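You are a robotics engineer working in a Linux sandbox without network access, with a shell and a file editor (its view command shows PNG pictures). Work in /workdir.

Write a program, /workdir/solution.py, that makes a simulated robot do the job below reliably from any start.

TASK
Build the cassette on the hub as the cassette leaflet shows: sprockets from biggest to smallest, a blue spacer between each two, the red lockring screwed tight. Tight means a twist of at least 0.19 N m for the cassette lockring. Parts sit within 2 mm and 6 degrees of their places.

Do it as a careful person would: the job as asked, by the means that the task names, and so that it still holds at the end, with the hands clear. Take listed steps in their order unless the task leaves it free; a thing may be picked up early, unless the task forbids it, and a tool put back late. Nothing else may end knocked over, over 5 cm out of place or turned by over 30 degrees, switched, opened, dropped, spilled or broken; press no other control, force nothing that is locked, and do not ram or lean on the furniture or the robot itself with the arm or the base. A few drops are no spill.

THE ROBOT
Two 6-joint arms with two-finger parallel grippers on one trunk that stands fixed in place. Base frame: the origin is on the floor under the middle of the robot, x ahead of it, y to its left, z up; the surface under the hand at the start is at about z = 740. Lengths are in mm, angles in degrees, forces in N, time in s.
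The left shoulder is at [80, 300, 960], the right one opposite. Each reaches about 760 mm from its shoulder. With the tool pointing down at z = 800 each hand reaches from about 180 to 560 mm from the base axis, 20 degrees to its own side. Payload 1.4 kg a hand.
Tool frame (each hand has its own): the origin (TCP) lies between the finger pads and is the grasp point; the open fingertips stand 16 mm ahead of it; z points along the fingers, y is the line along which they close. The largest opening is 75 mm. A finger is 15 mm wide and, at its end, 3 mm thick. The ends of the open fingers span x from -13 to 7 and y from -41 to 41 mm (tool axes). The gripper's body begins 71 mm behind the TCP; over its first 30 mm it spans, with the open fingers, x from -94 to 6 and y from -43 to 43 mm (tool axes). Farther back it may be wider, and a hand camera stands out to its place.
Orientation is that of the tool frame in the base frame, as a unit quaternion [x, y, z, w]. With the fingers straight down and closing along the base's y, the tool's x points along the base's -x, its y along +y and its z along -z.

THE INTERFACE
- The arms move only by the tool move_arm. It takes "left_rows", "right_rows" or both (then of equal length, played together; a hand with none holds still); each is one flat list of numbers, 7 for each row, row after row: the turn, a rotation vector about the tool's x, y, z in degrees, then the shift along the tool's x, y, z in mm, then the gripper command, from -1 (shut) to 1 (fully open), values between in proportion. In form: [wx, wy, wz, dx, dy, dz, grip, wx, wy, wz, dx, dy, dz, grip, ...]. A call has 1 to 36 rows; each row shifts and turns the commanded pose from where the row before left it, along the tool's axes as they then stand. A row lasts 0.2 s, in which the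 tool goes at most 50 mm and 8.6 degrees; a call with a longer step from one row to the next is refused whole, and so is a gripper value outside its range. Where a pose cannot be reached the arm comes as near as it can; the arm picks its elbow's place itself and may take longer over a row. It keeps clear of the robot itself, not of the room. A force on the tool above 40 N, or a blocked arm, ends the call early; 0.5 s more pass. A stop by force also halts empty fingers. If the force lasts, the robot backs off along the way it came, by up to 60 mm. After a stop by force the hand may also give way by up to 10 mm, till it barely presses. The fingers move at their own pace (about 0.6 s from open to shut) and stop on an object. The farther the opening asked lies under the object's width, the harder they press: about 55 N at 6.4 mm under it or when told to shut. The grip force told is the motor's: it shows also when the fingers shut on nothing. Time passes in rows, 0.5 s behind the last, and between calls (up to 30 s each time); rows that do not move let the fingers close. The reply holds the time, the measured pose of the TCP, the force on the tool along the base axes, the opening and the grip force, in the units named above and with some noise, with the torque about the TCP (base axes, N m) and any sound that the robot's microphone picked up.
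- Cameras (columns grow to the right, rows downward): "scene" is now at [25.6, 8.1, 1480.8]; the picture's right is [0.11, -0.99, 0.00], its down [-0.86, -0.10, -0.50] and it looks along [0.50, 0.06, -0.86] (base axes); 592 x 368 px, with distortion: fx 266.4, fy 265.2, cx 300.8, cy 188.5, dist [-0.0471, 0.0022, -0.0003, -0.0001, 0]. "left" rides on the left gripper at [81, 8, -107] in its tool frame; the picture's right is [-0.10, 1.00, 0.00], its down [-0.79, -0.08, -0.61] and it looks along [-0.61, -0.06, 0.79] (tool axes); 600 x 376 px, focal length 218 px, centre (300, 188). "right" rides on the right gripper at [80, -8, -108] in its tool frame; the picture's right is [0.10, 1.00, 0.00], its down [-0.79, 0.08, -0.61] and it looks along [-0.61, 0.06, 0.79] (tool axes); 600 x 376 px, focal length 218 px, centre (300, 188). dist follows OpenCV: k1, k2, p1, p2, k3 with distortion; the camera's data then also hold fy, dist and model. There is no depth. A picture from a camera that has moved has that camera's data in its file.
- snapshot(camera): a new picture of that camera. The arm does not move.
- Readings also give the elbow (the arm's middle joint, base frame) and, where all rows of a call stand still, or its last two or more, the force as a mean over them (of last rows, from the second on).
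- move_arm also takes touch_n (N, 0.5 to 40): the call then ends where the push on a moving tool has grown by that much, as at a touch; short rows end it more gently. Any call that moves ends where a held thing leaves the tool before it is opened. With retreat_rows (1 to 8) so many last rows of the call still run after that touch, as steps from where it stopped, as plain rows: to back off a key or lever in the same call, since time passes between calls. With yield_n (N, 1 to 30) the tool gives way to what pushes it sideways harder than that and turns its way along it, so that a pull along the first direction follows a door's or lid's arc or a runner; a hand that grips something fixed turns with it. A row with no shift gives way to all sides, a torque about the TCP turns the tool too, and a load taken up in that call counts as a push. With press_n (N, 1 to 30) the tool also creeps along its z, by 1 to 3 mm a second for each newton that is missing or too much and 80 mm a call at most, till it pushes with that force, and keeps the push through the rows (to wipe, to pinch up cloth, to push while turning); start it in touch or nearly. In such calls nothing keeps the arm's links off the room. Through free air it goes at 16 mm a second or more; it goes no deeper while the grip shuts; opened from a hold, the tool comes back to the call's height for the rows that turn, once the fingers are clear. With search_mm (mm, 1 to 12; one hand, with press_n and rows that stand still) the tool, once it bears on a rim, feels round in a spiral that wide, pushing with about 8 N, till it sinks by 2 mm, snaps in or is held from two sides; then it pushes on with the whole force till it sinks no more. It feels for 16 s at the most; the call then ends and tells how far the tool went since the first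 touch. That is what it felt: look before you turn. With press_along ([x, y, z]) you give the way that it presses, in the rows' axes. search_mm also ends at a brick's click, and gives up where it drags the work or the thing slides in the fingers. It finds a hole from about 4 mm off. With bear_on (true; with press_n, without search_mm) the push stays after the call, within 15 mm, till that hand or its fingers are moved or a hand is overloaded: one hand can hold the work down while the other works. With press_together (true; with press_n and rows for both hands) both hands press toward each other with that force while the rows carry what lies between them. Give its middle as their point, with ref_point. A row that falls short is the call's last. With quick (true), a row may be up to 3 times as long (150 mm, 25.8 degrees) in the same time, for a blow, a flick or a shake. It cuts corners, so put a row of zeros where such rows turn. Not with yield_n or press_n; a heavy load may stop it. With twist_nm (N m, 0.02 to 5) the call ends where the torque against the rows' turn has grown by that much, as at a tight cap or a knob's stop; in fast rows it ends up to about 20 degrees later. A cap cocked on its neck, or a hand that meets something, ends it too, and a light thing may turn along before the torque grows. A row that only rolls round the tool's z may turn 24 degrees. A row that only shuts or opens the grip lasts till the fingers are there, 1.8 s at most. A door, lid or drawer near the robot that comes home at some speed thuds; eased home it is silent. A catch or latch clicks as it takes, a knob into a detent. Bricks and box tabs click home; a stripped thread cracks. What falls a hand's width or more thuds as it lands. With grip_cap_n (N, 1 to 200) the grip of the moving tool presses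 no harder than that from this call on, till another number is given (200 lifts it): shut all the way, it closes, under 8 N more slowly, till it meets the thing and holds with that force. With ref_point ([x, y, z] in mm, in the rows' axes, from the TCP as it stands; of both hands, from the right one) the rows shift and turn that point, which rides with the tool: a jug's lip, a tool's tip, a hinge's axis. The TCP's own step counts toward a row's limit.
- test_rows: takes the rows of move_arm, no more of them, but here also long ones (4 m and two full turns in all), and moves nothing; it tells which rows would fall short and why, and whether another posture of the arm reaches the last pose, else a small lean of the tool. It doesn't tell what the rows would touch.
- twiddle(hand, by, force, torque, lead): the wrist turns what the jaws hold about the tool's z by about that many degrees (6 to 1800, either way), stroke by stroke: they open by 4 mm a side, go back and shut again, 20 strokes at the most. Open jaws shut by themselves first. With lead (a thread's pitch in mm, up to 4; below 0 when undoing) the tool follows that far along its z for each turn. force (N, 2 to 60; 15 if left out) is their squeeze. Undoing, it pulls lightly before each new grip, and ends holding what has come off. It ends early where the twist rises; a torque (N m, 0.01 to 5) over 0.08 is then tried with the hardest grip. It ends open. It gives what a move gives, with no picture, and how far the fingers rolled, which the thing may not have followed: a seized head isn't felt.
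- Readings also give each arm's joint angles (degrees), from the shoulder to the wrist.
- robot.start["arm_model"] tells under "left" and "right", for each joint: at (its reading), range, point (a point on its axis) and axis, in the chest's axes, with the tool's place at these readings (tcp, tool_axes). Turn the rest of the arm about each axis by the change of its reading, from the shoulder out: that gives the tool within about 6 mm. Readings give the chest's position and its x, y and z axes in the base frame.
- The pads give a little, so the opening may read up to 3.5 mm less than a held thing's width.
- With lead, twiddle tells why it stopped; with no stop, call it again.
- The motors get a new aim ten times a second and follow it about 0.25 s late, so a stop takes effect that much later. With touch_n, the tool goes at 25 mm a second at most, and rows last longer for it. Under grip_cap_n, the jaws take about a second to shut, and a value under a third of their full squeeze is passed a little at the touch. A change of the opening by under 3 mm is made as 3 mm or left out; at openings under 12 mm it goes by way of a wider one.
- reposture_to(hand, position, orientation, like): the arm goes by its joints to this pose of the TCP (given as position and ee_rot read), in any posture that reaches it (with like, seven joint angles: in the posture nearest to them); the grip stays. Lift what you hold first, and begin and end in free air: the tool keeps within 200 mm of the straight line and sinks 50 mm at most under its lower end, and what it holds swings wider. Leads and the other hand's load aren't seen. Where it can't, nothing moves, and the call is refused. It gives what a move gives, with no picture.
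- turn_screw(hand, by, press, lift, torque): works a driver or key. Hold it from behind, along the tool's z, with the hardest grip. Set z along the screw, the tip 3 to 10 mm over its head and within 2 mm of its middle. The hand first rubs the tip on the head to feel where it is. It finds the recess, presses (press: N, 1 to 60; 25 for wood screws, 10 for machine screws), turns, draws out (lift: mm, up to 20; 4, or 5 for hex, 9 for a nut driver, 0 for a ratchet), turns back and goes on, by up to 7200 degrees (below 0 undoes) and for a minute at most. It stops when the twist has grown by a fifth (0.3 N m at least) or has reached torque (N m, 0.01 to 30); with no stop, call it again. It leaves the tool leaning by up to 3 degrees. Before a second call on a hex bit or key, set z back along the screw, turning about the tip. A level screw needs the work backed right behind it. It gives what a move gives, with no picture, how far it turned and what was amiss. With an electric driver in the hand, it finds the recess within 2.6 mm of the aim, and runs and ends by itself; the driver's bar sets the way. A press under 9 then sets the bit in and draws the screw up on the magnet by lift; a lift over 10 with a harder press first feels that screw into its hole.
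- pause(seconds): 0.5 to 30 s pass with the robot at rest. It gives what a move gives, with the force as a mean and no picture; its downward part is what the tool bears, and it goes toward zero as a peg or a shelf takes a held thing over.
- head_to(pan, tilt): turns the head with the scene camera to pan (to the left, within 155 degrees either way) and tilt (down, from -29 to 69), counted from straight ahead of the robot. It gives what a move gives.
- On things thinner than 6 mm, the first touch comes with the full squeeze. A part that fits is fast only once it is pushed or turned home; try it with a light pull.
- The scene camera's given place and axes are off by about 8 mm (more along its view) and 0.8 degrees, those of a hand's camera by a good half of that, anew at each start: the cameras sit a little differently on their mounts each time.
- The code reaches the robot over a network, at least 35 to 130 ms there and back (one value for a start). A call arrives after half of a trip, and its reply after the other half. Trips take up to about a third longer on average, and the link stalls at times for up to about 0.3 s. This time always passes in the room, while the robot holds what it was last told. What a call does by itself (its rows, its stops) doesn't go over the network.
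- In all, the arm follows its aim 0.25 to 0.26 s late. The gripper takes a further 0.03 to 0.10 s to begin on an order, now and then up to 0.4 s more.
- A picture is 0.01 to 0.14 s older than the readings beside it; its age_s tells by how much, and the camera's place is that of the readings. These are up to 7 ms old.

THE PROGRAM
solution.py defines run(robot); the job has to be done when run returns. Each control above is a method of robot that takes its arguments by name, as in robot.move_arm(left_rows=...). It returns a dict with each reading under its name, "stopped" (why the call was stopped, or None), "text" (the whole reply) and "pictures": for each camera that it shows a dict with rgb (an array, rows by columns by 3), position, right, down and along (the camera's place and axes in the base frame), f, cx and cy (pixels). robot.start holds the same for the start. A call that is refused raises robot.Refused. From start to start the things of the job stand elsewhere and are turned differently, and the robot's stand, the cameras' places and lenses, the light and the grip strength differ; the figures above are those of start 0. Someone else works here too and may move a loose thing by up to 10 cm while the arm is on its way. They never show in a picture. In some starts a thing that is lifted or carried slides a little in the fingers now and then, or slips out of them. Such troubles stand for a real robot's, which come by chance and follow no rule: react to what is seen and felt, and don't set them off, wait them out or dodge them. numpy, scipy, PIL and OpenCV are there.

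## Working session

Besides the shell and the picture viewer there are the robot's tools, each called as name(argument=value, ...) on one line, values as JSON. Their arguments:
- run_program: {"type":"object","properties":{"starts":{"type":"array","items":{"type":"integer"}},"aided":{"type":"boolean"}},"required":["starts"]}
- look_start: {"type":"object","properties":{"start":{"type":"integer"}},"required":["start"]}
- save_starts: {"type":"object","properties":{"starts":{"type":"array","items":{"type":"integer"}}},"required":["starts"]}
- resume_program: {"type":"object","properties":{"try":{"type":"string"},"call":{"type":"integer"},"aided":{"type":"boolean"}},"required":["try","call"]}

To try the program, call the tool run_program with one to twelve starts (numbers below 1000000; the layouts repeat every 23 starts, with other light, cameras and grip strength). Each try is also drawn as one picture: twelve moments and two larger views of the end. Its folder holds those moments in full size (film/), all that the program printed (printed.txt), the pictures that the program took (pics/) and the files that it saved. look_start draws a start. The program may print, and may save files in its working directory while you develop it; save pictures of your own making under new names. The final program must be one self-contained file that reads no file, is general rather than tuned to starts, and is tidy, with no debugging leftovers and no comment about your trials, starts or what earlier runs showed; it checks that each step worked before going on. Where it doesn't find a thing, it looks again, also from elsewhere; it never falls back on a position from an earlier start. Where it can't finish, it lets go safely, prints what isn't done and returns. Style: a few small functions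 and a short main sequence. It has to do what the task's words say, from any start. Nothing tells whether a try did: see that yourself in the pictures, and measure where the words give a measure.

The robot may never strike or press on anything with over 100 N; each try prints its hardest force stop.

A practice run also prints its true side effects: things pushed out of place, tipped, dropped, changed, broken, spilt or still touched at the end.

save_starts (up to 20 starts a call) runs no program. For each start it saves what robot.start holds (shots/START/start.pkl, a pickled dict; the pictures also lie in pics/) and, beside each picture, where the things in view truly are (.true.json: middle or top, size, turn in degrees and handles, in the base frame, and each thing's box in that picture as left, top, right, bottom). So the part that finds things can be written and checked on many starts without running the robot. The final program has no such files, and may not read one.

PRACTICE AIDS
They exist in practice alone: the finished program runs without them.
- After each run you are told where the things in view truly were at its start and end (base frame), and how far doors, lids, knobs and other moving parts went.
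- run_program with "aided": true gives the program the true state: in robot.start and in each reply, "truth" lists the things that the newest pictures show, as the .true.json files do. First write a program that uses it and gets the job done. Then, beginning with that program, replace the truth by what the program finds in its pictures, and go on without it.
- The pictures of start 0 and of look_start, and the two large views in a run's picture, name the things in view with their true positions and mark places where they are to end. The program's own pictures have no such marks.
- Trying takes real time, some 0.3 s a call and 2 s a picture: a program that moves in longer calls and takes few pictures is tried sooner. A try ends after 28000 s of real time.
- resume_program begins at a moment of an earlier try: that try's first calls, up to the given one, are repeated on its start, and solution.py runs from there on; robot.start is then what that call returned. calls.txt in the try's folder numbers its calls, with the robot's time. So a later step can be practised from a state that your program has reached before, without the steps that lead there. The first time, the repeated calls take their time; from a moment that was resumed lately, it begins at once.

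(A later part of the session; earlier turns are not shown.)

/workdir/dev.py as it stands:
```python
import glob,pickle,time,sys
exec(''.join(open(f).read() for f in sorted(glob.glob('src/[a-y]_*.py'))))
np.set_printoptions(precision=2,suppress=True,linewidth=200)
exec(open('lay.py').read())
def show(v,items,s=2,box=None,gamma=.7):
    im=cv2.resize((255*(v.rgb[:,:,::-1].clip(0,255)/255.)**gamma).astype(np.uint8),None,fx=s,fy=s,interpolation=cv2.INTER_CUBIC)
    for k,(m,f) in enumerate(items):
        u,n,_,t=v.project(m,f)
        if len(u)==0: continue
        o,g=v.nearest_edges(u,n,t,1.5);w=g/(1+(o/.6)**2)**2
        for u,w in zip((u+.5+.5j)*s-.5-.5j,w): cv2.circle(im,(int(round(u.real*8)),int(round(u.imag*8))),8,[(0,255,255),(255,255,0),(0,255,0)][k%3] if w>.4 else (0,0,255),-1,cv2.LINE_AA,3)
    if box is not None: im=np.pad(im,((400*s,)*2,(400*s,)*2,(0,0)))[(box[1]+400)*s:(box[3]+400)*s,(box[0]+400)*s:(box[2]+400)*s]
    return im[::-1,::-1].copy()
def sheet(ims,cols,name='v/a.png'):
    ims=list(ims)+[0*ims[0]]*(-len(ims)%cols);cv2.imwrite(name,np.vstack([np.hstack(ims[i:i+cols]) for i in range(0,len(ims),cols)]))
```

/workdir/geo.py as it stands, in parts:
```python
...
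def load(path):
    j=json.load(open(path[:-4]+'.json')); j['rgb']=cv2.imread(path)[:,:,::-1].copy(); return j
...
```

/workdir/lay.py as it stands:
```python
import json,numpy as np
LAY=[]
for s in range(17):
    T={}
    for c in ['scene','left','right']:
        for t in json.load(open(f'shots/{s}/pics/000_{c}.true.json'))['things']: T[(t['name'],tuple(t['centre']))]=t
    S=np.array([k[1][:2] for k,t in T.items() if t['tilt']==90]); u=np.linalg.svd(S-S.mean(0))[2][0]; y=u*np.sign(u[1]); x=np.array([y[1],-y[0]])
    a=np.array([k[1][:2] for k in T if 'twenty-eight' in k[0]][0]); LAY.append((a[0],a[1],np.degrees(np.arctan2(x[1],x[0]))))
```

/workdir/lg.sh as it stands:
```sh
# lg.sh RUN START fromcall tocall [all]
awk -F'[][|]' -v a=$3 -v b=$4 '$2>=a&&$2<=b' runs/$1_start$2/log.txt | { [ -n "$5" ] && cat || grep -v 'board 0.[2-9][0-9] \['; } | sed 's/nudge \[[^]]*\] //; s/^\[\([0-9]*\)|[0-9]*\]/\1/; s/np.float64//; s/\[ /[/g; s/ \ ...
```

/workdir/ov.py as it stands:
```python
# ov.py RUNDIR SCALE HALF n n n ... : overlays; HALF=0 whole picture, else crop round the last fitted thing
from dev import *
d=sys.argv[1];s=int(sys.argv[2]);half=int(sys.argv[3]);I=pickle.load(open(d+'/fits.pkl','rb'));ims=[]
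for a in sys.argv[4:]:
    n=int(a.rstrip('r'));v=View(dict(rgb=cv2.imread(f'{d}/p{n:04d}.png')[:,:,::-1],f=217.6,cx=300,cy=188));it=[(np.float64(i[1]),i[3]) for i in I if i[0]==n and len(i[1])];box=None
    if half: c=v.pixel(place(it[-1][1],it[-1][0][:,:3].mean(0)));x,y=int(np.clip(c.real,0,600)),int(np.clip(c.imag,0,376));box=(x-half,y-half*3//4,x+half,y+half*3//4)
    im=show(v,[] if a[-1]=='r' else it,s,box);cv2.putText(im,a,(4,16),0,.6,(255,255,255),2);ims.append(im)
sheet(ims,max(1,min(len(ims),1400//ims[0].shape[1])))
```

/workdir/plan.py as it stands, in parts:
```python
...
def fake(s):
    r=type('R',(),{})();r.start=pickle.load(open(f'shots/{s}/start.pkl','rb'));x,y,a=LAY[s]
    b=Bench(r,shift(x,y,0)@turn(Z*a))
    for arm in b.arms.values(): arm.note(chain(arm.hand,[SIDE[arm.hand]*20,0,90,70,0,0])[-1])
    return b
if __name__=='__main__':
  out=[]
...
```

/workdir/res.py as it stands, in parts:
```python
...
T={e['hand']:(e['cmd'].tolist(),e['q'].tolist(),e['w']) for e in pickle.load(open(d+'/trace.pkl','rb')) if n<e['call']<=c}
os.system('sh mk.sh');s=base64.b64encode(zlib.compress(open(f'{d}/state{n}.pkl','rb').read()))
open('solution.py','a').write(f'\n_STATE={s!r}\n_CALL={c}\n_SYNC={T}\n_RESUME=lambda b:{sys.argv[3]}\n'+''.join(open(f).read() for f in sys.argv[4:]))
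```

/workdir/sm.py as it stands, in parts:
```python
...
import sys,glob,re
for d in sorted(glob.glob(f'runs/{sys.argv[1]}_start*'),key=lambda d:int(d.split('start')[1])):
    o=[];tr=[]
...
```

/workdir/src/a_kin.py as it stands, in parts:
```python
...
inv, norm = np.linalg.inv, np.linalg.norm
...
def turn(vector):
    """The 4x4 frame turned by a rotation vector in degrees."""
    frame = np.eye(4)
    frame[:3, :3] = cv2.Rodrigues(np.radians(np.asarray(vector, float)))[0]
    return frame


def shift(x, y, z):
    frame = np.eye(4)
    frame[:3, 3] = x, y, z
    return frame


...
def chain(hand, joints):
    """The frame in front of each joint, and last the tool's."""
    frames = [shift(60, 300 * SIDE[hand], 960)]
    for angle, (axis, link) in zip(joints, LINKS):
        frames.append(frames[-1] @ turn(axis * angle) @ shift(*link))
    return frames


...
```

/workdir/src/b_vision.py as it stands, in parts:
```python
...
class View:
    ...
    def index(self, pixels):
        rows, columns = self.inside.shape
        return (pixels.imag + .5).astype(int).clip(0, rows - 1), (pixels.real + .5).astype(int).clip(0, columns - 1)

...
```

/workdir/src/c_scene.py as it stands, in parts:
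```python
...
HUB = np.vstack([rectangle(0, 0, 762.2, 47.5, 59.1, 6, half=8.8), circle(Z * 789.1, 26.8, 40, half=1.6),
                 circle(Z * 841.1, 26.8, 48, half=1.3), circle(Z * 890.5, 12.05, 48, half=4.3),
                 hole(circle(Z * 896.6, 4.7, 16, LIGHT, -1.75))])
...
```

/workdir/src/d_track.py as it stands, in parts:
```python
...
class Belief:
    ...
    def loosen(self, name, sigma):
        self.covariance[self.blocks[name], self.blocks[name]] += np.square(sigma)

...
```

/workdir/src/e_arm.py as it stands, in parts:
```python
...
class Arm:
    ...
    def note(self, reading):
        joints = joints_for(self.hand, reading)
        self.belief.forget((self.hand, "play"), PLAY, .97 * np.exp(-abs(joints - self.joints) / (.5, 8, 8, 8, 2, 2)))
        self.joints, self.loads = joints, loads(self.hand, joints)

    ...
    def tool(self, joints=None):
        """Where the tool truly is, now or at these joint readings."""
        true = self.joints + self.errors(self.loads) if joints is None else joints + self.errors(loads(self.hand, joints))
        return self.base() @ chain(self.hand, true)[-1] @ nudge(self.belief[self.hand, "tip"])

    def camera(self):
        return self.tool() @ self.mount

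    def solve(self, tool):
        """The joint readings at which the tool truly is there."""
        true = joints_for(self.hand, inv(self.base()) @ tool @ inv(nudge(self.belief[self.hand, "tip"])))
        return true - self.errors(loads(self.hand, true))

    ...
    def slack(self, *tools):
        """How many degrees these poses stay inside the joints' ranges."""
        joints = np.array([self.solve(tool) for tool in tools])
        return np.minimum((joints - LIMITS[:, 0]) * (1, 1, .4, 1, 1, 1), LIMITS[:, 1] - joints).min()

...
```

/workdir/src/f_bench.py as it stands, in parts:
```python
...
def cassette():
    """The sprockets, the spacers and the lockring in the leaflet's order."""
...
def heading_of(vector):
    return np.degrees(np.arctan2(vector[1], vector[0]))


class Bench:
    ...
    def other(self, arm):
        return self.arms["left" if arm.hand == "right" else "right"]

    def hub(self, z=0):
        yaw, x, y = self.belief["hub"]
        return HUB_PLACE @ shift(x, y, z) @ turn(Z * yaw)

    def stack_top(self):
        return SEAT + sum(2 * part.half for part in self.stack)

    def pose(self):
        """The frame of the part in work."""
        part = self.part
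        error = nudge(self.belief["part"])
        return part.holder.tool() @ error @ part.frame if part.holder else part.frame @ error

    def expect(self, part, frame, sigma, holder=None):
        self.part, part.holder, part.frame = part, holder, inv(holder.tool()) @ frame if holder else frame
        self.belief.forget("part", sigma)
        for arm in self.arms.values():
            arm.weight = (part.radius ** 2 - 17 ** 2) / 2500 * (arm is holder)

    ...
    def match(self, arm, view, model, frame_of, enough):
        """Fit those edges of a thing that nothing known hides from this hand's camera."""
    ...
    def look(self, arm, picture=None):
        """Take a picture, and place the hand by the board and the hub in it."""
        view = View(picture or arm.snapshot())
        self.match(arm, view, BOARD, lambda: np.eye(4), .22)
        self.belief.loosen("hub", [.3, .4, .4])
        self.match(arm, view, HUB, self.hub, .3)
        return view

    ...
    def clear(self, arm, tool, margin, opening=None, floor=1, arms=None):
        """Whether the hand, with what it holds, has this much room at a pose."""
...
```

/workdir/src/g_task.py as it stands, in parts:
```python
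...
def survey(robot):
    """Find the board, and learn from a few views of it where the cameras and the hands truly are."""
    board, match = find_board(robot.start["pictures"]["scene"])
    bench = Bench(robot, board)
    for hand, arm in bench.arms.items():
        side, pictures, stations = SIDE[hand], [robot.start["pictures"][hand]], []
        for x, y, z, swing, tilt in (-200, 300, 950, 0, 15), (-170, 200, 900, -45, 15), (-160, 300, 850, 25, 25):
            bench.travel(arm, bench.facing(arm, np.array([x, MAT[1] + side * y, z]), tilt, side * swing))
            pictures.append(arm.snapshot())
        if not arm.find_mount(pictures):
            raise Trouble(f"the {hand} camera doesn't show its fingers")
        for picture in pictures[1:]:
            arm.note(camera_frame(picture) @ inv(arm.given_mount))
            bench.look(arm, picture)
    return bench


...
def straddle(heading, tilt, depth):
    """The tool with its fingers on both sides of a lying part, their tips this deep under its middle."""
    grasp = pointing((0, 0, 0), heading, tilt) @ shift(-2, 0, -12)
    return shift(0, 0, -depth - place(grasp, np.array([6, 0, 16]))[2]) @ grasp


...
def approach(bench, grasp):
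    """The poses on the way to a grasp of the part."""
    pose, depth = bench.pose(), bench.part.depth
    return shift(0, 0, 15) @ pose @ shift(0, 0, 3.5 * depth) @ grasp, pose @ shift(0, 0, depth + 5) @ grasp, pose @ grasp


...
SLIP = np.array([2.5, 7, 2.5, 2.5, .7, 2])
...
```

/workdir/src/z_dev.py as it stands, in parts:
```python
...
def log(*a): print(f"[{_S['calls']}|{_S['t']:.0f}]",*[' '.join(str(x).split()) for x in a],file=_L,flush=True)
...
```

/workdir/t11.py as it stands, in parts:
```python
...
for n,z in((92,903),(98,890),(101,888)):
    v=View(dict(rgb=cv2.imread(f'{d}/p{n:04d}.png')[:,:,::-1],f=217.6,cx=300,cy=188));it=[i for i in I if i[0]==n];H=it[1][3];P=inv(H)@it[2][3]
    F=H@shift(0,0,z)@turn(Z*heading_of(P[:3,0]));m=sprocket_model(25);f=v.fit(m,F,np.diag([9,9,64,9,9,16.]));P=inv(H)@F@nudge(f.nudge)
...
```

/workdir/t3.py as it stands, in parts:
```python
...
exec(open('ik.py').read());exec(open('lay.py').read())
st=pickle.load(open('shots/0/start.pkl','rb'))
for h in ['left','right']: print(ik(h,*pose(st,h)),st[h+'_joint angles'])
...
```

```bash
cd /workdir && cat > t.py <<'E'
from dev import *
import re
for d in sorted(glob.glob('runs/022_start*'),key=lambda d:int(d.split('start')[1])):
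    t=open(d+'/log.txt').read();T={e['call']:e for e in pickle.load(open(d+'/trace.pkl','rb'))};o=[]
    for blk in t.split('== step ')[1:]:
        if blk[:2] in('28','25','23','21','19','17'):
            m=re.search(r'plan (\w)\w+ \[ ?(\S+) (\S+?) ?\]',blk);g=re.search(r'\[(\d+)\|\d+\] grip \(0,\) -> (\S+)',blk)
            ok='== put_on' in blk
            if g:
                c=int(g[1]);a,b=T[c],T[c+1];dd=(b['tool']-a['tool'])[:3,3]
                o.append(f"{blk[:2]} l{abs(float(m[3])):.0f} {dd[0]:.0f},{dd[1]:.0f},{dd[2]:.0f}"+('' if ok else ' XX f'+','.join('%.0f'%v for v in b['f'])))
    print(d.split('start')[1],' | '.join(o))
E
python3 t.py; sh lg.sh 022 13 88 100; sh lg.sh 022 5 370 375;  sh lg.sh 022 10 232 238
```

```text
0 28 l10 -1,1,33 | 25 l10 -2,-0,32 | 23 l10 1,-0,35 | 21 l15 2,0,34 | 19 l10 -0,-1,30 | 17 l10 -1,-2,32
1 28 l5 1,1,32 | 25 l10 1,-1,34 | 23 l5 1,-2,34 | 21 l15 -3,-4,10 XX f7,2,-8 | 19 l15 -4,3,4 XX f14,-2,-17
2 28 l5 1,2,34 | 25 l5 -0,1,31 | 23 l10 -1,1,33 | 21 l15 -1,-1,34 | 19 l10 -5,1,10 XX f12,-3,-13 | 17 l10 0,0,33 XX f1,0,-5
3 28 l10 1,-0,34 | 25 l10 -0,-1,32 | 23 l5 1,0,35 | 21 l10 -0,-2,32 | 19 l10 -0,-0,32 | 17 l10 -1,-2,31
4 28 l5 1,0,30 | 25 l5 -1,-0,30 | 23 l10 1,-1,33 | 21 l15 -2,1,6 XX f9,-11,-8 | 19 l10 -1,1,30 | 17 l15 1,0,32
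5 28 l5 0,0,31 | 25 l5 0,-1,32 | 23 l10 0,1,37 | 19 l10 0,1,33 | 17 l15 -4,-2,6 XX f14,3,-14
6 28 l5 -1,1,29 | 25 l10 0,-1,33 | 23 l10 1,-1,35
7 28 l5 0,1,30 | 25 l10 0,1,31 | 23 l5 -0,1,31 | 21 l10 -0,-1,33 | 19 l10 -1,0,29 | 17 l10 0,1,34
8 28 l5 -1,-0,31 | 25 l10 0,-1,32 | 23 l10 2,0,31 | 21 l15 1,-3,30 XX f4,2,-2
9 28 l5 0,1,30 | 25 l10 0,-0,29 | 23 l5 0,0,31 | 21 l10 2,-2,30 | 19 l10 0,0,32 | 17 l10 0,-1,32
10 28 l5 0,0,32 | 25 l10 2,0,36 | 23 l10 3,-1,31 | 21 l20 -3,-2,5 XX f11,3,-8 | 19 l10 1,-1,34 | 17 l15 2,-0,35
13 28 l10 0,-0,32 | 25 l10 -0,-0,31 XX f2,0,-5 | 23 l10 1,0,33 | 21 l10 -2,2,28 | 19 l15 -3,2,31 | 17 l15 -2,-0,30
90 settle l 4 [-1.3 0.4 -3.]
91 part 0.53 at [0.1 247.3 803.9] tilt [-57.3 -0.1] phase -3.9
93 settle l 2 [0.1 1. 1.]
94 grip (0,) -> 37.5 51.1 q [38. 44. 122. -51. -67. 103.]
96 part 0.55 at [2.6 246.3 833.6] tilt [-57.3 -0.3] phase 13.3 inhand [3. -33.4 17.5] [-3.8 -0.6 0.7]
96 == hand_over 25-tooth sprocket
96 travel l rise 20 22
98 part 0.50 ONHUB [1.5 1.3 918.9] tilt [0.3 3.1] phase 0.4 inhand [3.4 -33.2 17.1] [-4. -0.6 0.7]
98 plan [-16.8 16.6 90.4 42.5 -31.5 6.8] [21.3 43.4 101.7 -50. 71.7 81.] near 16.638935108153078
98 travel r rise 0 24
99 !! move_arm ['stopped in row 13 (left hand): the held thing left the tool; the commanded pose is now the measured one']
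99 TROUBLE 25-tooth sprocket [('step', 947), ('hand_over', 826), ('travel', 666), ('follow', 488), ('send', 479)] Trouble('the right arm stopped: stopped in row
100 grip (51.9,) -> 52.1 0.0 q [-17. 17. 90. 43. -32. 7.]
370 pic370 r board 0.20 FAIL [0. 0. 0.] hub 0.00 FAIL [0.6 0.8 0.3]
370 part 0.49 at [-0.2 -336.1 788.5] tilt [-57.3 0.2] phase -13.6
372 settle r 2 [0.5 0.1 -0.1]
373 grip (0,) -> 20.3 54.6 q [13. 45. 120. -56. 8. -101.]
375 pic375 r board 0.14 FAIL [0. 0. 0.] hub 0.01 FAIL [0.6 0.8 0.3]
375 part 0.22 FAIL at [-6.8 -338.7 794.1] tilt [-56.9 0.5] phase -1.1 inhand [2.6 25.5 13.2] [0. 0. 0.]
375 part 0.18 FAIL at [-6.8 -338.7 794.1] tilt [-56.9 0.5] phase -1.1 inhand [2.6 25.5 13.2] [0. 0. 0.]
375 part 0.21 FAIL at [-6.8 -338.7 794.1] tilt [-56.9 0.5] phase -1.1 inhand [2.6 25.5 13.2] [0. 0. 0.]
375 TROUBLE 17-tooth sprocket [('step', 946), ('take', 784), ('see_held', 793)] Trouble('it is not in the fingers')
232 settle r 4 [-0.4 1. -0.9]
233 part 0.53 at [-0.3 -217.3 796.5] tilt [-57.3 0.2] phase -2.4
235 settle r 2 [-0. 0.1 -1.2]
236 grip (0,) -> 29.7 57.5 q [19. 47. 117. -60. 18. -77.]
238 pic238 r board 0.16 FAIL [0. 0. 0.] hub 0.00 FAIL [-0.3 1.1 0.6]
238 part 0.22 FAIL at [-7.1 -220.7 799.8] tilt [-57.1 0.6] phase 8.2 inhand [3.9 28.6 14.1] [0. 0. 0.]
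238 part 0.17 FAIL at [-7.1 -220.7 799.8] tilt [-57.1 0.6] phase 8.2 inhand [3.9 28.6 14.1] [0. 0. 0.]
238 part 0.18 FAIL at [-7.1 -220.7 799.8] tilt [-57.1 0.6] phase 8.2 inhand [3.9 28.6 14.1] [0. 0. 0.]
238 TROUBLE 21-tooth sprocket [('step', 946), ('take', 784), ('see_held', 793)] Trouble('it is not in the fingers')
```

```bash
cd /workdir && for r in 020 021 022; do echo $r; awk -F'[][|]' '$2>=92&&$2<=107' runs/${r}_start13/log.txt | grep -E 'grip \(0|!!|travel' | cut -c1-120; sed -n '94,107p' runs/${r}_start13/calls.txt | cut -c1-60 | paste -sd'|' | cut -c1-700; done; sh lg.sh 022 8 255 264; sh lg.sh 022 2 395 406
```

```text
020
[97|153] grip (0,) -> 37.5 51.9 q [ 37. 44. 122. -52. -68. 103.]
[100|162] !! move_arm ['heard: thud', 'stopped in row 23 (left hand): the held thing left the tool; the commanded pose i
[100|162] EXC [('travel', 660), ('follow', 488), ('<lambda>', 957), ('_se', 982), ('send', 479)] Trouble('the left arm s
94 150.2 s snapshot|95 151.4 s move_arm|96 151.5 s snapshot|97 153.2 s move_arm|98 155.6 s move_arm|99 155.6 s snapshot|100 161.8 s move_arm
021
[106|162] !! move_arm ['heard: thud', 'stopped in row 4 (left hand): the held thing left the tool; the commanded pose is
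94 150.2 s snapshot|95 151.4 s move_arm|96 151.5 s snapshot|97 153.2 s move_arm|98 155.6 s move_arm|99 155.6 s snapshot|100 157.1 s move_arm|101 157.2 s snapshot|102 158.9 s move_arm|103 159.0 s snapshot|104 160.7 s move_arm|105 160.7 s snapshot|106 162.3 s move_arm
022
[94|157] grip (0,) -> 37.5 51.1 q [ 38. 44. 122. -51. -67. 103.]
[96|159] travel l rise 20 22
[98|165] travel r rise 0 24
[99|168] !! move_arm ['stopped in row 13 (left hand): the held thing left the tool; the commanded pose is now the measur
[99|168] TROUBLE 25-tooth sprocket [('step', 947), ('hand_over', 826), ('travel', 666), ('follow', 488), ('send', 479)] 
[102|173] travel l rise 0 8
[106|179] travel r rise 0 12
[107|182] travel l rise 0 3
94 156.7 s move_arm|95 158.8 s move_arm|96 158.9 s snapshot|97 164.7 s move_arm|98 164.7 s snapshot|99 168.5 s move_arm|100 169.5 s move_arm|101 171.0 s move_arm|102 172.8 s move_arm|103 175.1 s move_arm|104 176.0 s move_arm|105 177.7 s move_arm|106 179.2 s move_arm|107 182.2 s move_arm
258 settle r 4 [-0.1 -0.6 -2.]
259 part 0.50 at [-0.4 -217. 796.1] tilt [-57.3 0.1] phase -0.2
260 grip (0,) -> 30.6 50.9 q [23. 54. 106. -59. 19. -84.]
262 pic262 r board 0.17 FAIL [0. 0. 0.] hub 0.23 FAIL [-0.1 0.5 -0.1]
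262 part 0.43 at [2. -214.8 825.5] tilt [-57.3 -0.2] phase 5.3 inhand [0.1 28.4 17.4] [4.9 -2.7 3.8]
262 == hand_over 21-tooth sprocket
262 travel r rise 80 27
263 !! move_arm ['heard: thud', 'stopped in row 13 (right hand): the held thing left the tool; the commanded pose is now the measured one']
263 TROUBLE 21-tooth sprocket [('step', 947), ('hand_over', 821), ('travel', 666), ('follow', 488), ('send', 479)] Trouble('the right arm stopped: stopped in ro
264 grip (52.6,) -> 52.6 0.1 q [-5. 5. 95. 69. -0. -1.]
396 settle r 4 [-0.3 1.5 1.2]
397 part 0.53 at [-4. -338. 791.7] tilt [-57.3 -0.6] phase 8.3
401 settle r 4 [0.1 1.2 -0.3]
402 grip (0,) -> 21.4 57.9 q [-1. 53. 121. -62. 20. -106.]
404 part 0.47 at [-3. -341.9 828.6] tilt [-57.3 -0.4] phase 10.9 inhand [0.7 24.4 10.4] [6.4 -3.9 11.5]
404 == hand_over 17-tooth sprocket
404 travel r rise 40 28
405 !! move_arm ['stopped in row 13 (right hand): the held thing left the tool; the commanded pose is now the measured one']
405 TROUBLE 17-tooth sprocket [('step', 947), ('hand_over', 821), ('travel', 666), ('follow', 488), ('send', 479)] Trouble('the right arm stopped: stopped in ro
406 grip (47.9,) -> 48.0 0.1 q [-7. 4. 96. 67. 2. -5.]
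```

```bash
cd /workdir && cat > t.py <<'E'
import pickle,glob
for d in sorted(glob.glob('runs/0[12]*_start*')):
    try: T=pickle.load(open(d+'/trace.pkl','rb'))
    except: continue
    last={}
    for i,e in enumerate(T):
        if 'left the tool' in e.get('text',''):
            h='left' if '(left hand)' in e['text'] else 'right';L=dict(l.split(': ',1) for l in e['text'].split('\n') if ': ' in l)
            nx=dict(l.split(': ',1) for l in T[i+1]['text'].split('\n') if ': ' in l) if i+1<len(T) else {}
            print(d[5:],e['call'],h,'before',last.get(h),'after',L.get(h+'_gripper_width'),L.get(h+'_gripper_force'),L.get('heard'),'next',nx.get(h+'_gripper_width'),nx.get('heard'))
        last[e['hand']]=(e['w'],e['g'])
E
python3 t.py
```

```text
013_start2 28 left before (1.9, 57.9) after 0.0 44.4 None next None None
013_start4 126 left before (40.2, 30.9) after 0.0 10.9 None next None None
013_start7 115 right before (2.3, 52.9) after 0.0 40.9 None next None None
014_start2 23 left before (2.8, 26.5) after 0.0 44.6 None next None None
014_start4 99 left before (40.2, 25.9) after 0.0 3.3 None next None None
014_start6 246 left before (41.9, 29.2) after 4.0 0.1 None next None None
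014_start7 93 right before (5.3, 4.8) after 0.9 41.6 None next None None
015_start6 273 left before (34.5, 27.3) after 10.7 0.0 None next None None
018_start0 23 left before (42.3, 54.6) after 0.0 40.8 None next None None
020_start13 100 left before (37.3, 50.9) after 0.0 35.1 thud next None None
021_start13 106 left before (37.3, 50.6) after 0.0 39.8 thud next None None
022_start1 242 right before (27.9, 59.4) after 0.0 46.2 None next 0.0 None
022_start1 298 left before (23.1, 59.9) after 0.0 45.7 None next 16.0 None
022_start13 99 left before (35.9, 44.4) after 0.0 35.7 None next 52.1 None
022_start2 367 left before (23.9, 58.3) after 0.0 42.7 None next 16.1 None
022_start2 405 right before (21.4, 58.0) after 0.0 44.1 None next 0.0 None
022_start4 238 left before (28.1, 52.9) after 0.0 36.3 None next 16.0 None
022_start8 263 right before (29.0, 42.2) after 0.0 38.9 thud next 0.0 None
```

```bash
cd /workdir; cat > t.py <<'E'
from plan import *
for s in (6,4,13,7):
  b=fake(s)
  for k in range(11):
    p=b.waiting[0];b.expect(p,p.frame,np.ones(6));p.depth=12
    if p.teeth in(21,):
      for arm in b.arms.values():
        print(s,p.teeth,arm.hand)
        for tilt in (-8,0,8,16,24,32):
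            row=[]
            for lean in (0,5,10,15,20):
                o=[]
                for angle,side in product(range(0,360,10),(1,-1)):
                    g=turn(Z*(angle-90*side))@shift(0,side*15,0)@turn(X*-side*lean)@straddle(0,tilt,p.depth)@shift(-1,side*p.width*np.cos(np.radians(lean))/2,0)
                    T=approach(b,g);sl=arm.slack(*T)
                    if sl>2 and b.clear(arm,T[-1],2,p.opening,0,()):
                        room=max(m for m in(0,2,5,10,15) if m==0 or all(b.clear(arm,t,m,p.opening,0,()) for t in T));q=arm.solve(T[-1])
                        o.append((min(sl,10)+min(room,10),f'k{sl:2.0f} r{room:2d} {q[4]:3.0f} {q[5]:4.0f}'))
                row.append(max(o)[1] if o else ' '*16)
            if any(r.strip() for r in row): print('  t%3d'%tilt,' | '.join(row))
    b.stack.append(b.waiting.pop(0))
E
python3 t.py; sh lg.sh 022 6 230 234 | cut -c1-300; grep -m1 '!!' runs/022_start6/log.txt | cut -c1-500
```

```text
6 21 left
  t -8                  |                  |                  | k17 r 0  49  -67 | k14 r 2  51  -74
  t  0                  |                  |                  |                  | k12 r 0  61  -72
  t 16                  |                  | k14 r 0  70  -72 | k11 r 0  42  100 | k 7 r 5  43   94
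  t 24                  | k 8 r 0  77  -72 | k13 r 0  32  105 | k15 r 5  33  100 | k12 r10  34   95
  t 32                  |                  | k 8 r 0  26  110 | k 8 r10  33  110 | k 5 r10  34  105
6 21 right
  t -8                  |                  |                  | k21 r 0 -27  -39 | k27 r 2 -21  -39
  t  0                  |                  |                  |                  | k12 r 0 -14  -41
  t 32                  |                  |                  |                  | k 6 r 5  11  -79
4 21 left
  t -8                  |                  |                  | k19 r 0  50  -68 | k16 r 2  52  -74
  t  0                  |                  |                  |                  | k15 r 0  61  -73
  t  8                  |                  |                  |                  | k 4 r 2  52   93
  t 16                  |                  | k14 r 0  71  -72 | k11 r 2  47  106 | k11 r 5  43   93
  t 24                  | k 7 r 0  78  -72 | k14 r 0  33  104 | k17 r 5  34   99 | k15 r10  34   94
  t 32                  |                  | k 8 r 0  27  110 | k 8 r10  33  110 | k 9 r10  35  104
4 21 right
  t -8                  |                  |                  | k26 r 0 -25  -39 | k32 r 2 -20  -39
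  t  0                  |                  |                  |                  | k17 r 0 -13  -41
  t 24                  |                  |                  |                  | k 7 r 0   4  -70
  t 32                  |                  |                  | k 3 r 2  10  -81 | k12 r 5  11  -79
13 21 left
  t -8                  |                  |                  | k28 r 0  52  -70 | k26 r 2  54  -77
  t  0                  |                  |                  |                  | k21 r 0  64  -76
  t  8                  |                  |                  |                  | k19 r 2  55   90
  t 16                  |                  | k15 r 0  45  103 | k15 r 2  49  103 | k22 r 5  46   91
  t 24                  | k 3 r 0  81  -70 | k 9 r 2  39  109 | k21 r 5  36   97 | k25 r10  37   92
  t 32                  |                  | k10 r 0  30  108 | k11 r10  36  107 | k16 r10  37  102
13 21 right
  t -8                  |                  |                  | k33 r 0 -26  -39 | k34 r 2 -21  -39
  t  0                  |                  |                  |                  | k25 r 0 -14  -41
  t 24                  |                  |                  | k 7 r 0   0  -72 | k15 r 0   2  -70
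  t 32                  | k 4 r 0   5  -94 | k 3 r 2   8  -83 | k11 r 2   8  -81 | k 9 r10  13  -70
7 21 left
7 21 right
  t -8                  |                  |                  | k29 r 0  -7  -45 | k34 r 2  -2  -46
  t  0                  |                  |                  |                  | k24 r 0   6  -47
  t 16                  |                  |                  |                  | k 3 r 0 -13  115
  t 24                  |                  |                  | k 9 r 0  22  -75 | k19 r 0  24  -75
  t 32                  | k 7 r 0  27  -97 | k 7 r 2  29  -86 | k 6 r10  33  -74 | k16 r10  35  -74
231 part 0.49 ONHUB [-0.6 -0.4 861.2] tilt [-1. 0.2] phase 19.7
231 SEATED -0.01
231 == step 21-tooth sprocket
231 plan left [-27. -15.] [-55.8 74.8 40. 11.6 29.5 108.4]
231 travel r rise 0 18
232 travel l rise 80 30
233 !! move_arm ['left hand out of reach, approached as far as the arm can: row 26 (row 26: the arm would meet the other arm; short by 15.0 mm and 3.0 degrees)'
233 TROUBLE 21-tooth sprocket [('step', 946), ('take', 771), ('travel', 666), ('follow', 488), ('send', 479)] Trouble('the left arm stopped: out of reach')
234 grip (63.2,) -> 63.2 0.0 q [-57. 56. 59. 16. 31. 97.]
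[233|384] !! move_arm ['left hand out of reach, approached as far as the arm can: row 26 (row 26: the arm would meet the other arm; short by 15.0 mm and 3.0 degrees)']
```

```bash
cd /workdir && cat > ins.py <<'E'
# ins.py RUN pattern : on-hub pose after each insertion attempt
import glob,re,sys,pickle
for d in sorted(glob.glob(f'runs/{sys.argv[1]}_start*'),key=lambda d:int(d.split('start')[1])):
    if len(sys.argv)>3 and d.split('start')[1] not in sys.argv[3:]: continue
    t=open(d+'/log.txt').read();T={e['call']:e for e in pickle.load(open(d+'/trace.pkl','rb'))}
    for blk in t.split('== put_on ')[1:]:
        blk=blk.split('== step')[0];name=blk.split('\n')[0].replace('-tooth sprocket','').replace('pacer ','')
        if not re.fullmatch(sys.argv[2],name): continue
        o=[]
        for m in re.finditer(r'\[(\d+)\|\d+\] part (\S+) nudge \[.*?\] ONHUB \[(.*?)\] tilt \[(.*?)\]',blk):
            c=int(m[1])
            if c-1 in T and T[c-1]['rows'] in(19,27): p=[float(x) for x in m[3].split()];tl=[float(x) for x in m[4].split()];o.append(f'{p[0]:.1f},{p[1]:.1f},{p[2]-880:.1f}/{(tl[0]**2+tl[1]**2)**.5:.0f}')
        s=re.search(r'SEATED (\S+)',blk);print(d.split('start')[1],name,' '.join(o),s[1] if s else 'X')
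E
python3 ins.py 022 '15|s7|14|s8|13' 0 3 4 7 9 10
```

```text
0 15 -0.9,1.2,1.5/1 1.29
0 s7 0.0,0.7,5.7/1 0.1,0.7,5.5/1 0.3,0.7,5.4/1 0.6,0.9,5.1/1 0.6,0.9,5.3/1 0.3,0.7,5.3/1 0.3,0.7,5.4/1 X
0 14 -1.1,0.7,5.2/0 -1.0,0.6,5.1/1 -0.7,0.6,5.0/0 -1.0,0.7,5.1/0 -0.9,0.8,5.3/0 -0.8,0.7,5.1/0 -0.8,0.9,5.2/0 X
0 s8 -1.6,1.3,7.7/1 -1.9,1.0,7.4/1 -2.9,1.4,7.4/1 -2.8,0.7,7.4/1 -3.5,0.8,7.5/1 -1.9,1.6,7.4/1 -2.9,1.1,7.2/1 X
0 13 -0.8,-0.6,10.9/2 -1.9,2.2,11.3/1 -2.3,1.8,8.9/2 -1.1,1.4,7.6/4 -1.0,1.0,7.6/3 -1.7,1.0,8.7/3 -1.1,1.0,7.8/0 X
3 15 2.5,-1.4,40.6/0 -1.3,0.8,0.2/1 X
3 s7 0.3,0.8,3.5/1 1.02
3 14 -1.1,0.7,3.8/0 X
3 s8 -1.2,1.8,6.4/1 1.4,3.6,6.8/1 -0.8,3.2,7.0/0 -0.5,3.6,6.7/1 0.3,3.4,6.7/1 -0.1,4.0,6.9/1 -0.9,3.3,6.7/1 X
3 13 2.3,0.7,40.5/0 1.5,-1.2,10.5/1 -0.8,-0.8,10.8/1 1.9,-0.4,10.5/2 1.1,0.1,10.3/1 0.8,-0.8,10.8/1 0.6,0.1,10.6/1 1.0,-1.7,10.1/1 X
4 15 -0.6,0.6,8.8/1 -1.9,1.8,-1.4/1 0.06
4 s7 0.7,0.5,1.1/1 -0.95
4 14 0.7,-0.5,37.9/0 1.4,-2.8,12.0/25 -2.1,2.1,2.3/1 0.02
4 s8 3.2,1.7,6.4/1 2.8,1.8,6.2/1 3.7,1.7,6.1/0 2.6,0.1,6.3/0 3.4,2.0,5.8/0 0.8,0.4,4.2/1 -0.70
4 13 0.1,-0.1,9.0/3 -0.3,0.5,8.9/3 -0.3,0.5,8.8/4 -0.8,0.9,9.1/4 -1.1,1.2,8.9/4 -0.7,1.1,8.7/3 -0.2,0.5,8.1/4 X
7 15 6.0,-1.2,45.0/1 3.7,-4.3,16.8/3 -1.6,2.7,3.8/0 -0.27
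7 s7 0.4,0.5,2.4/0 -0.74
7 14 -0.7,1.6,8.6/4 -1.8,1.3,9.0/1 -3.2,4.0,3.8/1 -0.62
7 s8 0.5,1.0,5.6/1 -0.77
7 13 0.2,-1.0,14.4/19 -0.9,0.7,-1.7/5 -5.99
9 15 -1.5,0.7,1.4/1 0.72
9 s7 0.9,1.0,4.2/1 -0.62
9 14 -1.6,1.1,3.9/1 0.88
9 s8 -0.5,-0.0,5.4/4 -0.73
9 13 -1.2,0.5,6.6/0 -1.3,0.9,6.7/0 -1.6,0.5,6.7/0 0.4,0.0,9.1/4 0.4,-1.1,9.4/1 -0.8,-0.2,8.9/4 -1.2,-0.4,8.7/3 X
10 15 0.9,-0.3,9.5/9 -3.3,1.8,1.5/1 -0.21
10 s7 -0.9,-0.4,5.0/0 1.2,1.0,7.5/0 -0.6,0.1,4.6/1 -0.9,-0.3,4.7/0 -0.5,0.1,4.7/0 -0.6,0.1,4.7/1 -0.3,-0.0,4.4/0 X
10 14 3.3,-2.3,16.6/4 3.8,-3.0,17.4/1 3.1,-3.5,16.8/1 4.0,-3.2,17.3/0 5.0,-3.6,17.3/0 4.9,-3.0,16.9/0 5.0,-3.0,16.8/0 X
10 s8 -1.0,0.2,18.1/1 -1.2,-0.6,18.5/1 -0.6,0.6,17.9/1 -0.4,0.7,18.2/2 -1.6,-0.5,18.0/2 -0.4,0.8,18.0/1 -0.9,-0.3,18.0/1 X
10 13 2.3,-2.1,20.9/1 1.5,-2.1,21.2/1 1.5,-1.8,21.4/1 0.9,-1.5,21.3/1 0.3,-1.2,21.3/1 0.1,-1.4,21.1/3 1.0,-1.3,20.6/3 X
```

```bash
cd /workdir && grep -n '== ' runs/022_start7/log.txt | tail -12 | cut -c1-60 | paste -sd' '; a=$(grep '== step 14' runs/022_start7/log.txt | sed 's/^\[\([0-9]*\).*/\1/'); sh lg.sh 022 7 $((a+1)) $((a+48)) all | grep -v -E 'settle|travel'
```

```text
493:[441|713] == put_on spacer 6 509:[455|730] == step 15-tooth sprocket 525:[466|754] == put_on 15-tooth sprocket 547:[494|785] == step spacer 7 564:[512|813] == put_on spacer 7 578:[526|828] == step 14-tooth sprocket 594:[538|852] == put_on 14-tooth sprocket 620:[570|890] == step spacer 8 636:[585|916] == put_on spacer 8 650:[598|930] == step 13-tooth sprocket 666:[612|956] == put_on 13-tooth sprocket 688:[638|984] == step lockring
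529 pic529 l board 0.58 [-0.9 0.7 0.] hub 0.00 FAIL [-0.1 0.1 -0.3]
529 part 0.62 at [-114.8 266.2 763.2] tilt [-0.3 0.1] phase 17.9
531 pic531 l board 0.55 [0.1 0.4 0.6] hub 0.00 FAIL [-0.1 0.1 -0.3]
531 part 0.61 at [-115. 266.3 763.2] tilt [-0.3 0.1] phase 17.9
534 pic534 l board 0.52 [-0. 0.3 -0.] hub 0.00 FAIL [-0.1 0.1 -0.3]
534 part 0.59 at [-115. 266.3 763.2] tilt [-0.3 0.1] phase 17.9
535 grip (0,) -> 61.2 53.6 q [-2. 25. 118. -2. 9. -13.]
537 pic537 l board 0.57 [-1.1 -0.2 -0.8] hub 0.00 FAIL [-0.1 0.1 -0.3]
537 part 0.61 at [-117.8 265.6 790.6] tilt [0.6 0.1] phase 17.9 inhand [2.2 -0.1 12.2] [-0.1 0.1 -0.2]
538 == put_on 14-tooth sprocket
539 pic539 l board 0.60 [2.9 1.9 0.6] hub 0.64 [-0.2 0.2 0.3]
539 part 0.46 ONHUB [1. 1.4 924.1] tilt [-0.4 0.3] phase 0.4 inhand [2.6 -0.1 11.6] [-0.2 0.1 -0.2]
542 pic542 l board 0.60 [-0.7 -0.8 -0.] hub 0.33 [-0.5 0.5 -0.2]
542 part 0.55 ONHUB [-2.1 0.5 901.3] tilt [0.5 0.2] phase -0.1 inhand [2.8 -0.1 11.4] [-0.1 0.1 -0.2]
548 pic548 l board 0.65 [1.4 -0.4 1.7] hub 0.38 [-0.7 0.7 -0.6]
548 part 0.49 ONHUB [-0.7 1.6 888.6] tilt [2.7 -2.8] phase -0.3 inhand [3. -0.1 11.] [0.2 4.1 -0.1]
553 pic553 l board 0.61 [-0.1 0.4 -1.] hub 0.40 [-0.9 0.9 -0.8]
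553 part 0.51 ONHUB [-2.6 3.6 888.3] tilt [0.4 -0.3] phase 0.1 inhand [3. -0.1 11.] [0.1 4.1 -0.1]
559 pic559 l board 0.63 [0.6 -0.9 1.7] hub 0.35 [-1.1 1.1 -1.1]
559 part 0.46 ONHUB [-1.8 1.3 889.] tilt [0.7 -0.9] phase 0.2 inhand [3.1 -0.2 11.] [0.1 5.5 -0.1]
563 pic563 l board 0.64 [-0.7 -0.2 -0.6] hub 0.31 [-1.4 1.2 -1.1]
563 part 0.49 ONHUB [-3.3 2.2 891.9] tilt [0.4 0.] phase 0.2 inhand [3.1 -0.1 11.] [0. 5.5 -0.2]
566 pic566 l board 0.65 [1. -0.1 1.1] hub 0.36 [-1.7 1.2 -1.3]
566 part 0.41 ONHUB [-3.2 4. 883.8] tilt [0.9 -0.8] phase 0.0 inhand [3. -0.1 11.1] [0.2 6.2 -0.2]
566 force 52.0 attempts 3
568 grip (73.0,) -> 73.0 0.1 q [-42. 38. 64. 32. -3. 2.]
570 pic570 l board 0.60 [0.1 1.1 -1.4] hub 0.48 [-1.5 1.1 -0.7]
570 part 0.38 ONHUB [-0.5 0.1 880.1] tilt [-0.4 1.2] phase -0.8
570 SEATED -0.62
570 == step spacer 8
570 plan right [-20. 0.] [-13.9 59.6 48.4 52.8 1.1 -1.]
573 pic573 r board 0.67 [0.1 1.4 0.5] hub 0.00 FAIL [-1.5 1.1 -0.8]
573 part 0.52 at [-75.8 -469.2 763.1] tilt [-0.2 0.2] phase 10.0
```

```bash
cd /workdir && python3 ov.py runs/022_start7 3 110 542 542r 566 566r
```

```text
(no output)
```

View /workdir/v/a.png

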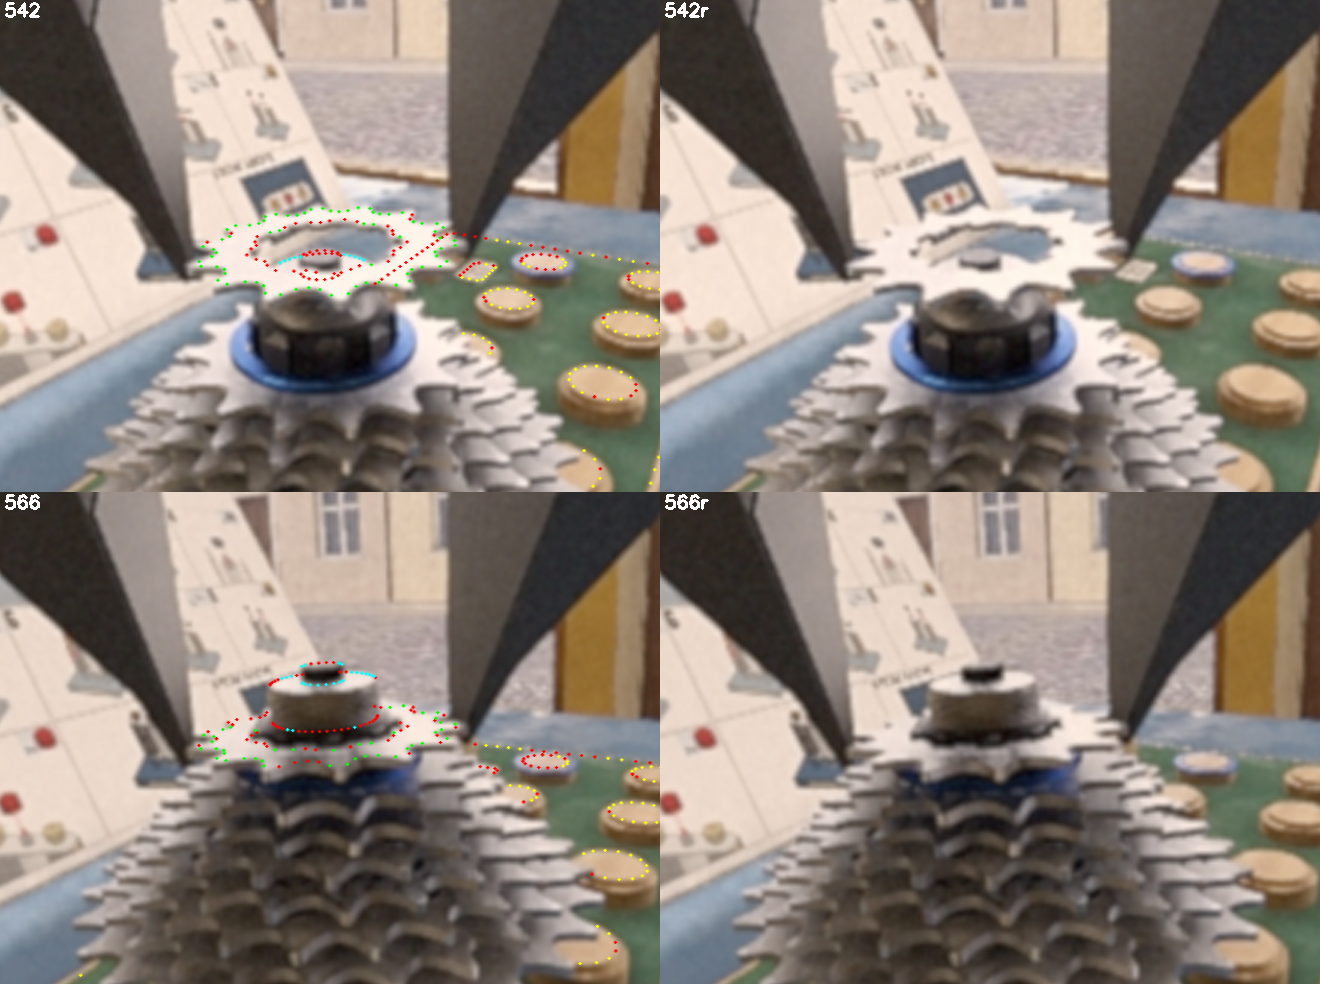

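```bash
cd /workdir; cat > rp.py <<'E'
# rp.py TAG RUN starts.. : replay perception on a recorded run
from dev import *
import dev,re,os
dev.log=lambda *a:None
cv2.setNumThreads(1)
def load(d,n):
    class U(pickle.Unpickler):
        def persistent_load(s,n): return getattr(dev,n)
    return U(open(f'{d}/state{n}.pkl','rb')).load()
def pic(d,n): return dict(rgb=cv2.imread(f'{d}/p{n:04d}.png')[:,:,::-1],f=F,cx=300,cy=188)
F=pickle.load(open('shots/0/start.pkl','rb'))['pictures']['left']['f']
def replay(d,out):
    L=open(d+'/log.txt').read().split('\n');T=pickle.load(open(d+'/trace.pkl','rb'));TC={e['call']:e for e in T}
    i0=next(i for i,l in enumerate(L) if '== step' in l);c0=int(L[i0][1:L[i0].index('|')]);b=load(d,c0);b.waiting=cassette();done=c0;lastpic=0
    if hasattr(b,'stack_up'): b.hub_model=HUB
    for i,l in enumerate(L[i0:-1],i0):
        c=int(l[1:l.index('|')]);w=l.split('] ',1)[1]
        for k in range(done+1,c+1):
            if k in TC: e=TC[k];a=b.arms[e['hand']];a.note(chain(a.hand,e['q'])[-1]);a.opening=e['w'];mover=a
        done=c
        if w.startswith('== step'):
            p=b.waiting[0];b.expect(p,p.frame,[2,2,4,.5,2,1] if p.wide else [.5,.5,3,2,2,.3]);st='take';first=1
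        elif w.startswith('== '): st=w.split()[1]
        elif w.startswith('pic'):
            arm=b.arms['left' if w.split()[1]=='l' else 'right'];view=b.look(arm,pic(d,c))
        elif w.startswith('part') and c!=lastpic:
            lastpic=c;sp=c-1 in TC and TC[c-1]['rows'] in(19,27) and st=='put_on' and '==' not in L[i-2]
            if sp: b.belief.loosen('part',SLIP/3)
            if st=='take' and not p.holder and not first: b.belief.loosen('part',[.7,.7,.7,.5,.5,.5] if p.wide else [.2,.2,.7,.5,.5,.1])
            first=0
            for k in range(3):
                ok=b.match(arm,view,p.model,b.pose,.3)
                if ok or not p.holder: break
                b.belief.loosen('part',1.5*SLIP)
            if sp or st=='seated': out.append(dict(d=d,c=c,name=p.name,st=st,ok=ok,pose=inv(b.hub())@b.pose(),cam=(inv(b.hub())@arm.camera())[:3,3],seat=849.4+sum(1.8 if q.teeth else 2.65 for q in b.stack)+(.9 if p.teeth else 1.325),hub=b.belief['hub']))
        elif w.startswith('grip (0,)') and st=='take':
            held=inv(mover.tool())@b.pose();held[1,3]=float(re.search(r'inhand \[ ?\S+ (\S+)',' '.join(L[i:i+5]))[1]) if p.wide else 0
            b.expect(p,mover.tool()@held,SLIP+(0,0,4*p.wide,0,0,0),mover)
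        elif w.startswith('grip (0,)'): pass
        elif w.startswith('grip') and st=='hand_over': b.expect(p,b.pose(),[3,3,3,2,2,2],b.other(mover))
        elif w.startswith('grip') and st=='put_on':
            b.expect(p,b.hub(b.stack_top()+p.half)@turn(Z*heading_of((inv(b.hub())@b.pose())[:3,0])),[3,3,3,.5,.5,4]);st='seated'
        elif w.startswith(('SEATED','TROUBLE')):
            if st=='put_on' and w[0]=='T': b.expect(p,b.hub(b.stack_top()+p.half)@turn(Z*heading_of((inv(b.hub())@b.pose())[:3,0])),np.ones(6))
            if st in('put_on','seated'):
                if hasattr(b,'stack_up'): b.stack_up()
                else: b.stack.append(b.waiting.pop(0))
            else: b.waiting.pop(0);b.expect(p,shift(0,0,0),np.ones(6))
            st=''
            if len(b.waiting)==1: break
    return b
if __name__=='__main__':
    exec(os.environ.get('X',''),vars(dev))
    for s in sys.argv[3:]:
        out=[];replay(f'runs/{sys.argv[2]}_start{s}',out);pickle.dump(out,open(f'v/rp_{sys.argv[1]}_{s}.pkl','wb'))
E
cat > rs.py <<'E'
# rs.py TAG.. : along-ray error when engaged / seat height error
import sys,glob,pickle,numpy as np
for tag in sys.argv[1:]:
  A=[];S=[]
  for f in sorted(glob.glob(f'v/rp_{tag}_*.pkl')):
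    o=pickle.load(open(f,'rb'));N={}
    for e in o: N.setdefault(e['name'],{})[e['st']]=e
    r1=[];r2=[]
    for n,E in N.items():
        e=E.get('put_on')
        if e and n[:2]!='13' and n!='spacer 8':
            u=e['cam'][:2]/np.hypot(*e['cam'][:2]);a=e['pose'][:2,3]@u;A.append((a,np.cross([*u,0],[*e['pose'][:2,3],0])[2]));r1.append('%4.1f'%a+' ?'[not e['ok']])
        else: r1.append('     ')
        e=E.get('seated')
        if e: z=e['pose'][2,3]-e['seat'];r2.append('%4.1f'%z+' ?'[not e['ok']]);S+=[z]*(n[:2]!='13')
        else: r2.append('     ')
    print(f[5:-4].ljust(6),'ray ',''.join(r1));print('       seat',''.join(r2))
  print(tag,'ray mean %.2f rms %.2f  across rms %.2f  seat mean %.2f rms %.2f'%(np.mean(A,0)[0],*np.sqrt(np.mean(np.square(A),0)),np.mean(S),np.sqrt(np.mean(np.square(S)))))
E
cat > rr.sh <<'E'
export OMP_NUM_THREADS=1 OPENBLAS_NUM_THREADS=1
python3 rp.py $1 022 0 7 & python3 rp.py $1 022 3 4; wait; python3 rs.py $1
E
sed -i 's/1\.275/1.325/g' src/f_bench.py; time sh rr.sh a
```

```text
a_0    ray   0.4  1.4  4.0  1.4  0.9 -0.4  1.0 -0.2  4.0  0.8  1.2 -1.1  1.4 -0.6  1.1           
       seat  0.1 -1.2 -1.6 -1.4 -0.1 -1.2  0.0 -1.1 -2.7 -1.2  0.3 -1.3  0.5                     
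a_3    ray   0.9  0.6  0.7  0.5  1.3 -0.9  1.4  0.9  0.6 -1.4  1.3 -1.2  1.5 -0.9  1.4           
       seat  0.2 -1.7  0.5 -1.3  0.0 -1.1 -0.1 -1.1  0.2 -1.3  0.2 -1.4  1.4 -1.5  0.3           
a_4    ray   0.3  0.1  0.4 -0.1  1.5  0.2 -0.6  0.2  0.2  1.7 -0.4  2.6 -0.9  4.3           
       seat -0.0 -1.6  0.1 -0.9  0.4 -1.4 -1.1 -0.5 -1.2 -0.1 -1.3 -0.6 -1.6 -0.7 -1.5      
a_7    ray   2.2 -0.8  2.0 -0.6  1.0  0.2  1.2  0.3  2.9 -0.8  1.7 -0.3  5.3 -0.6  5.2           
       seat -0.1 -1.5 -0.2 -1.4  0.3 -0.8  0.6 -0.9 -0.2 -1.2  0.5 -1.5 -0.7 -1.5 -1.3 -1.6 -6.9 
a ray mean 0.86 rms 1.72  across rms 0.39  seat mean -0.69 rms 1.07
real	2m11.999s
user	4m11.140s
sys	0m2.199s
```

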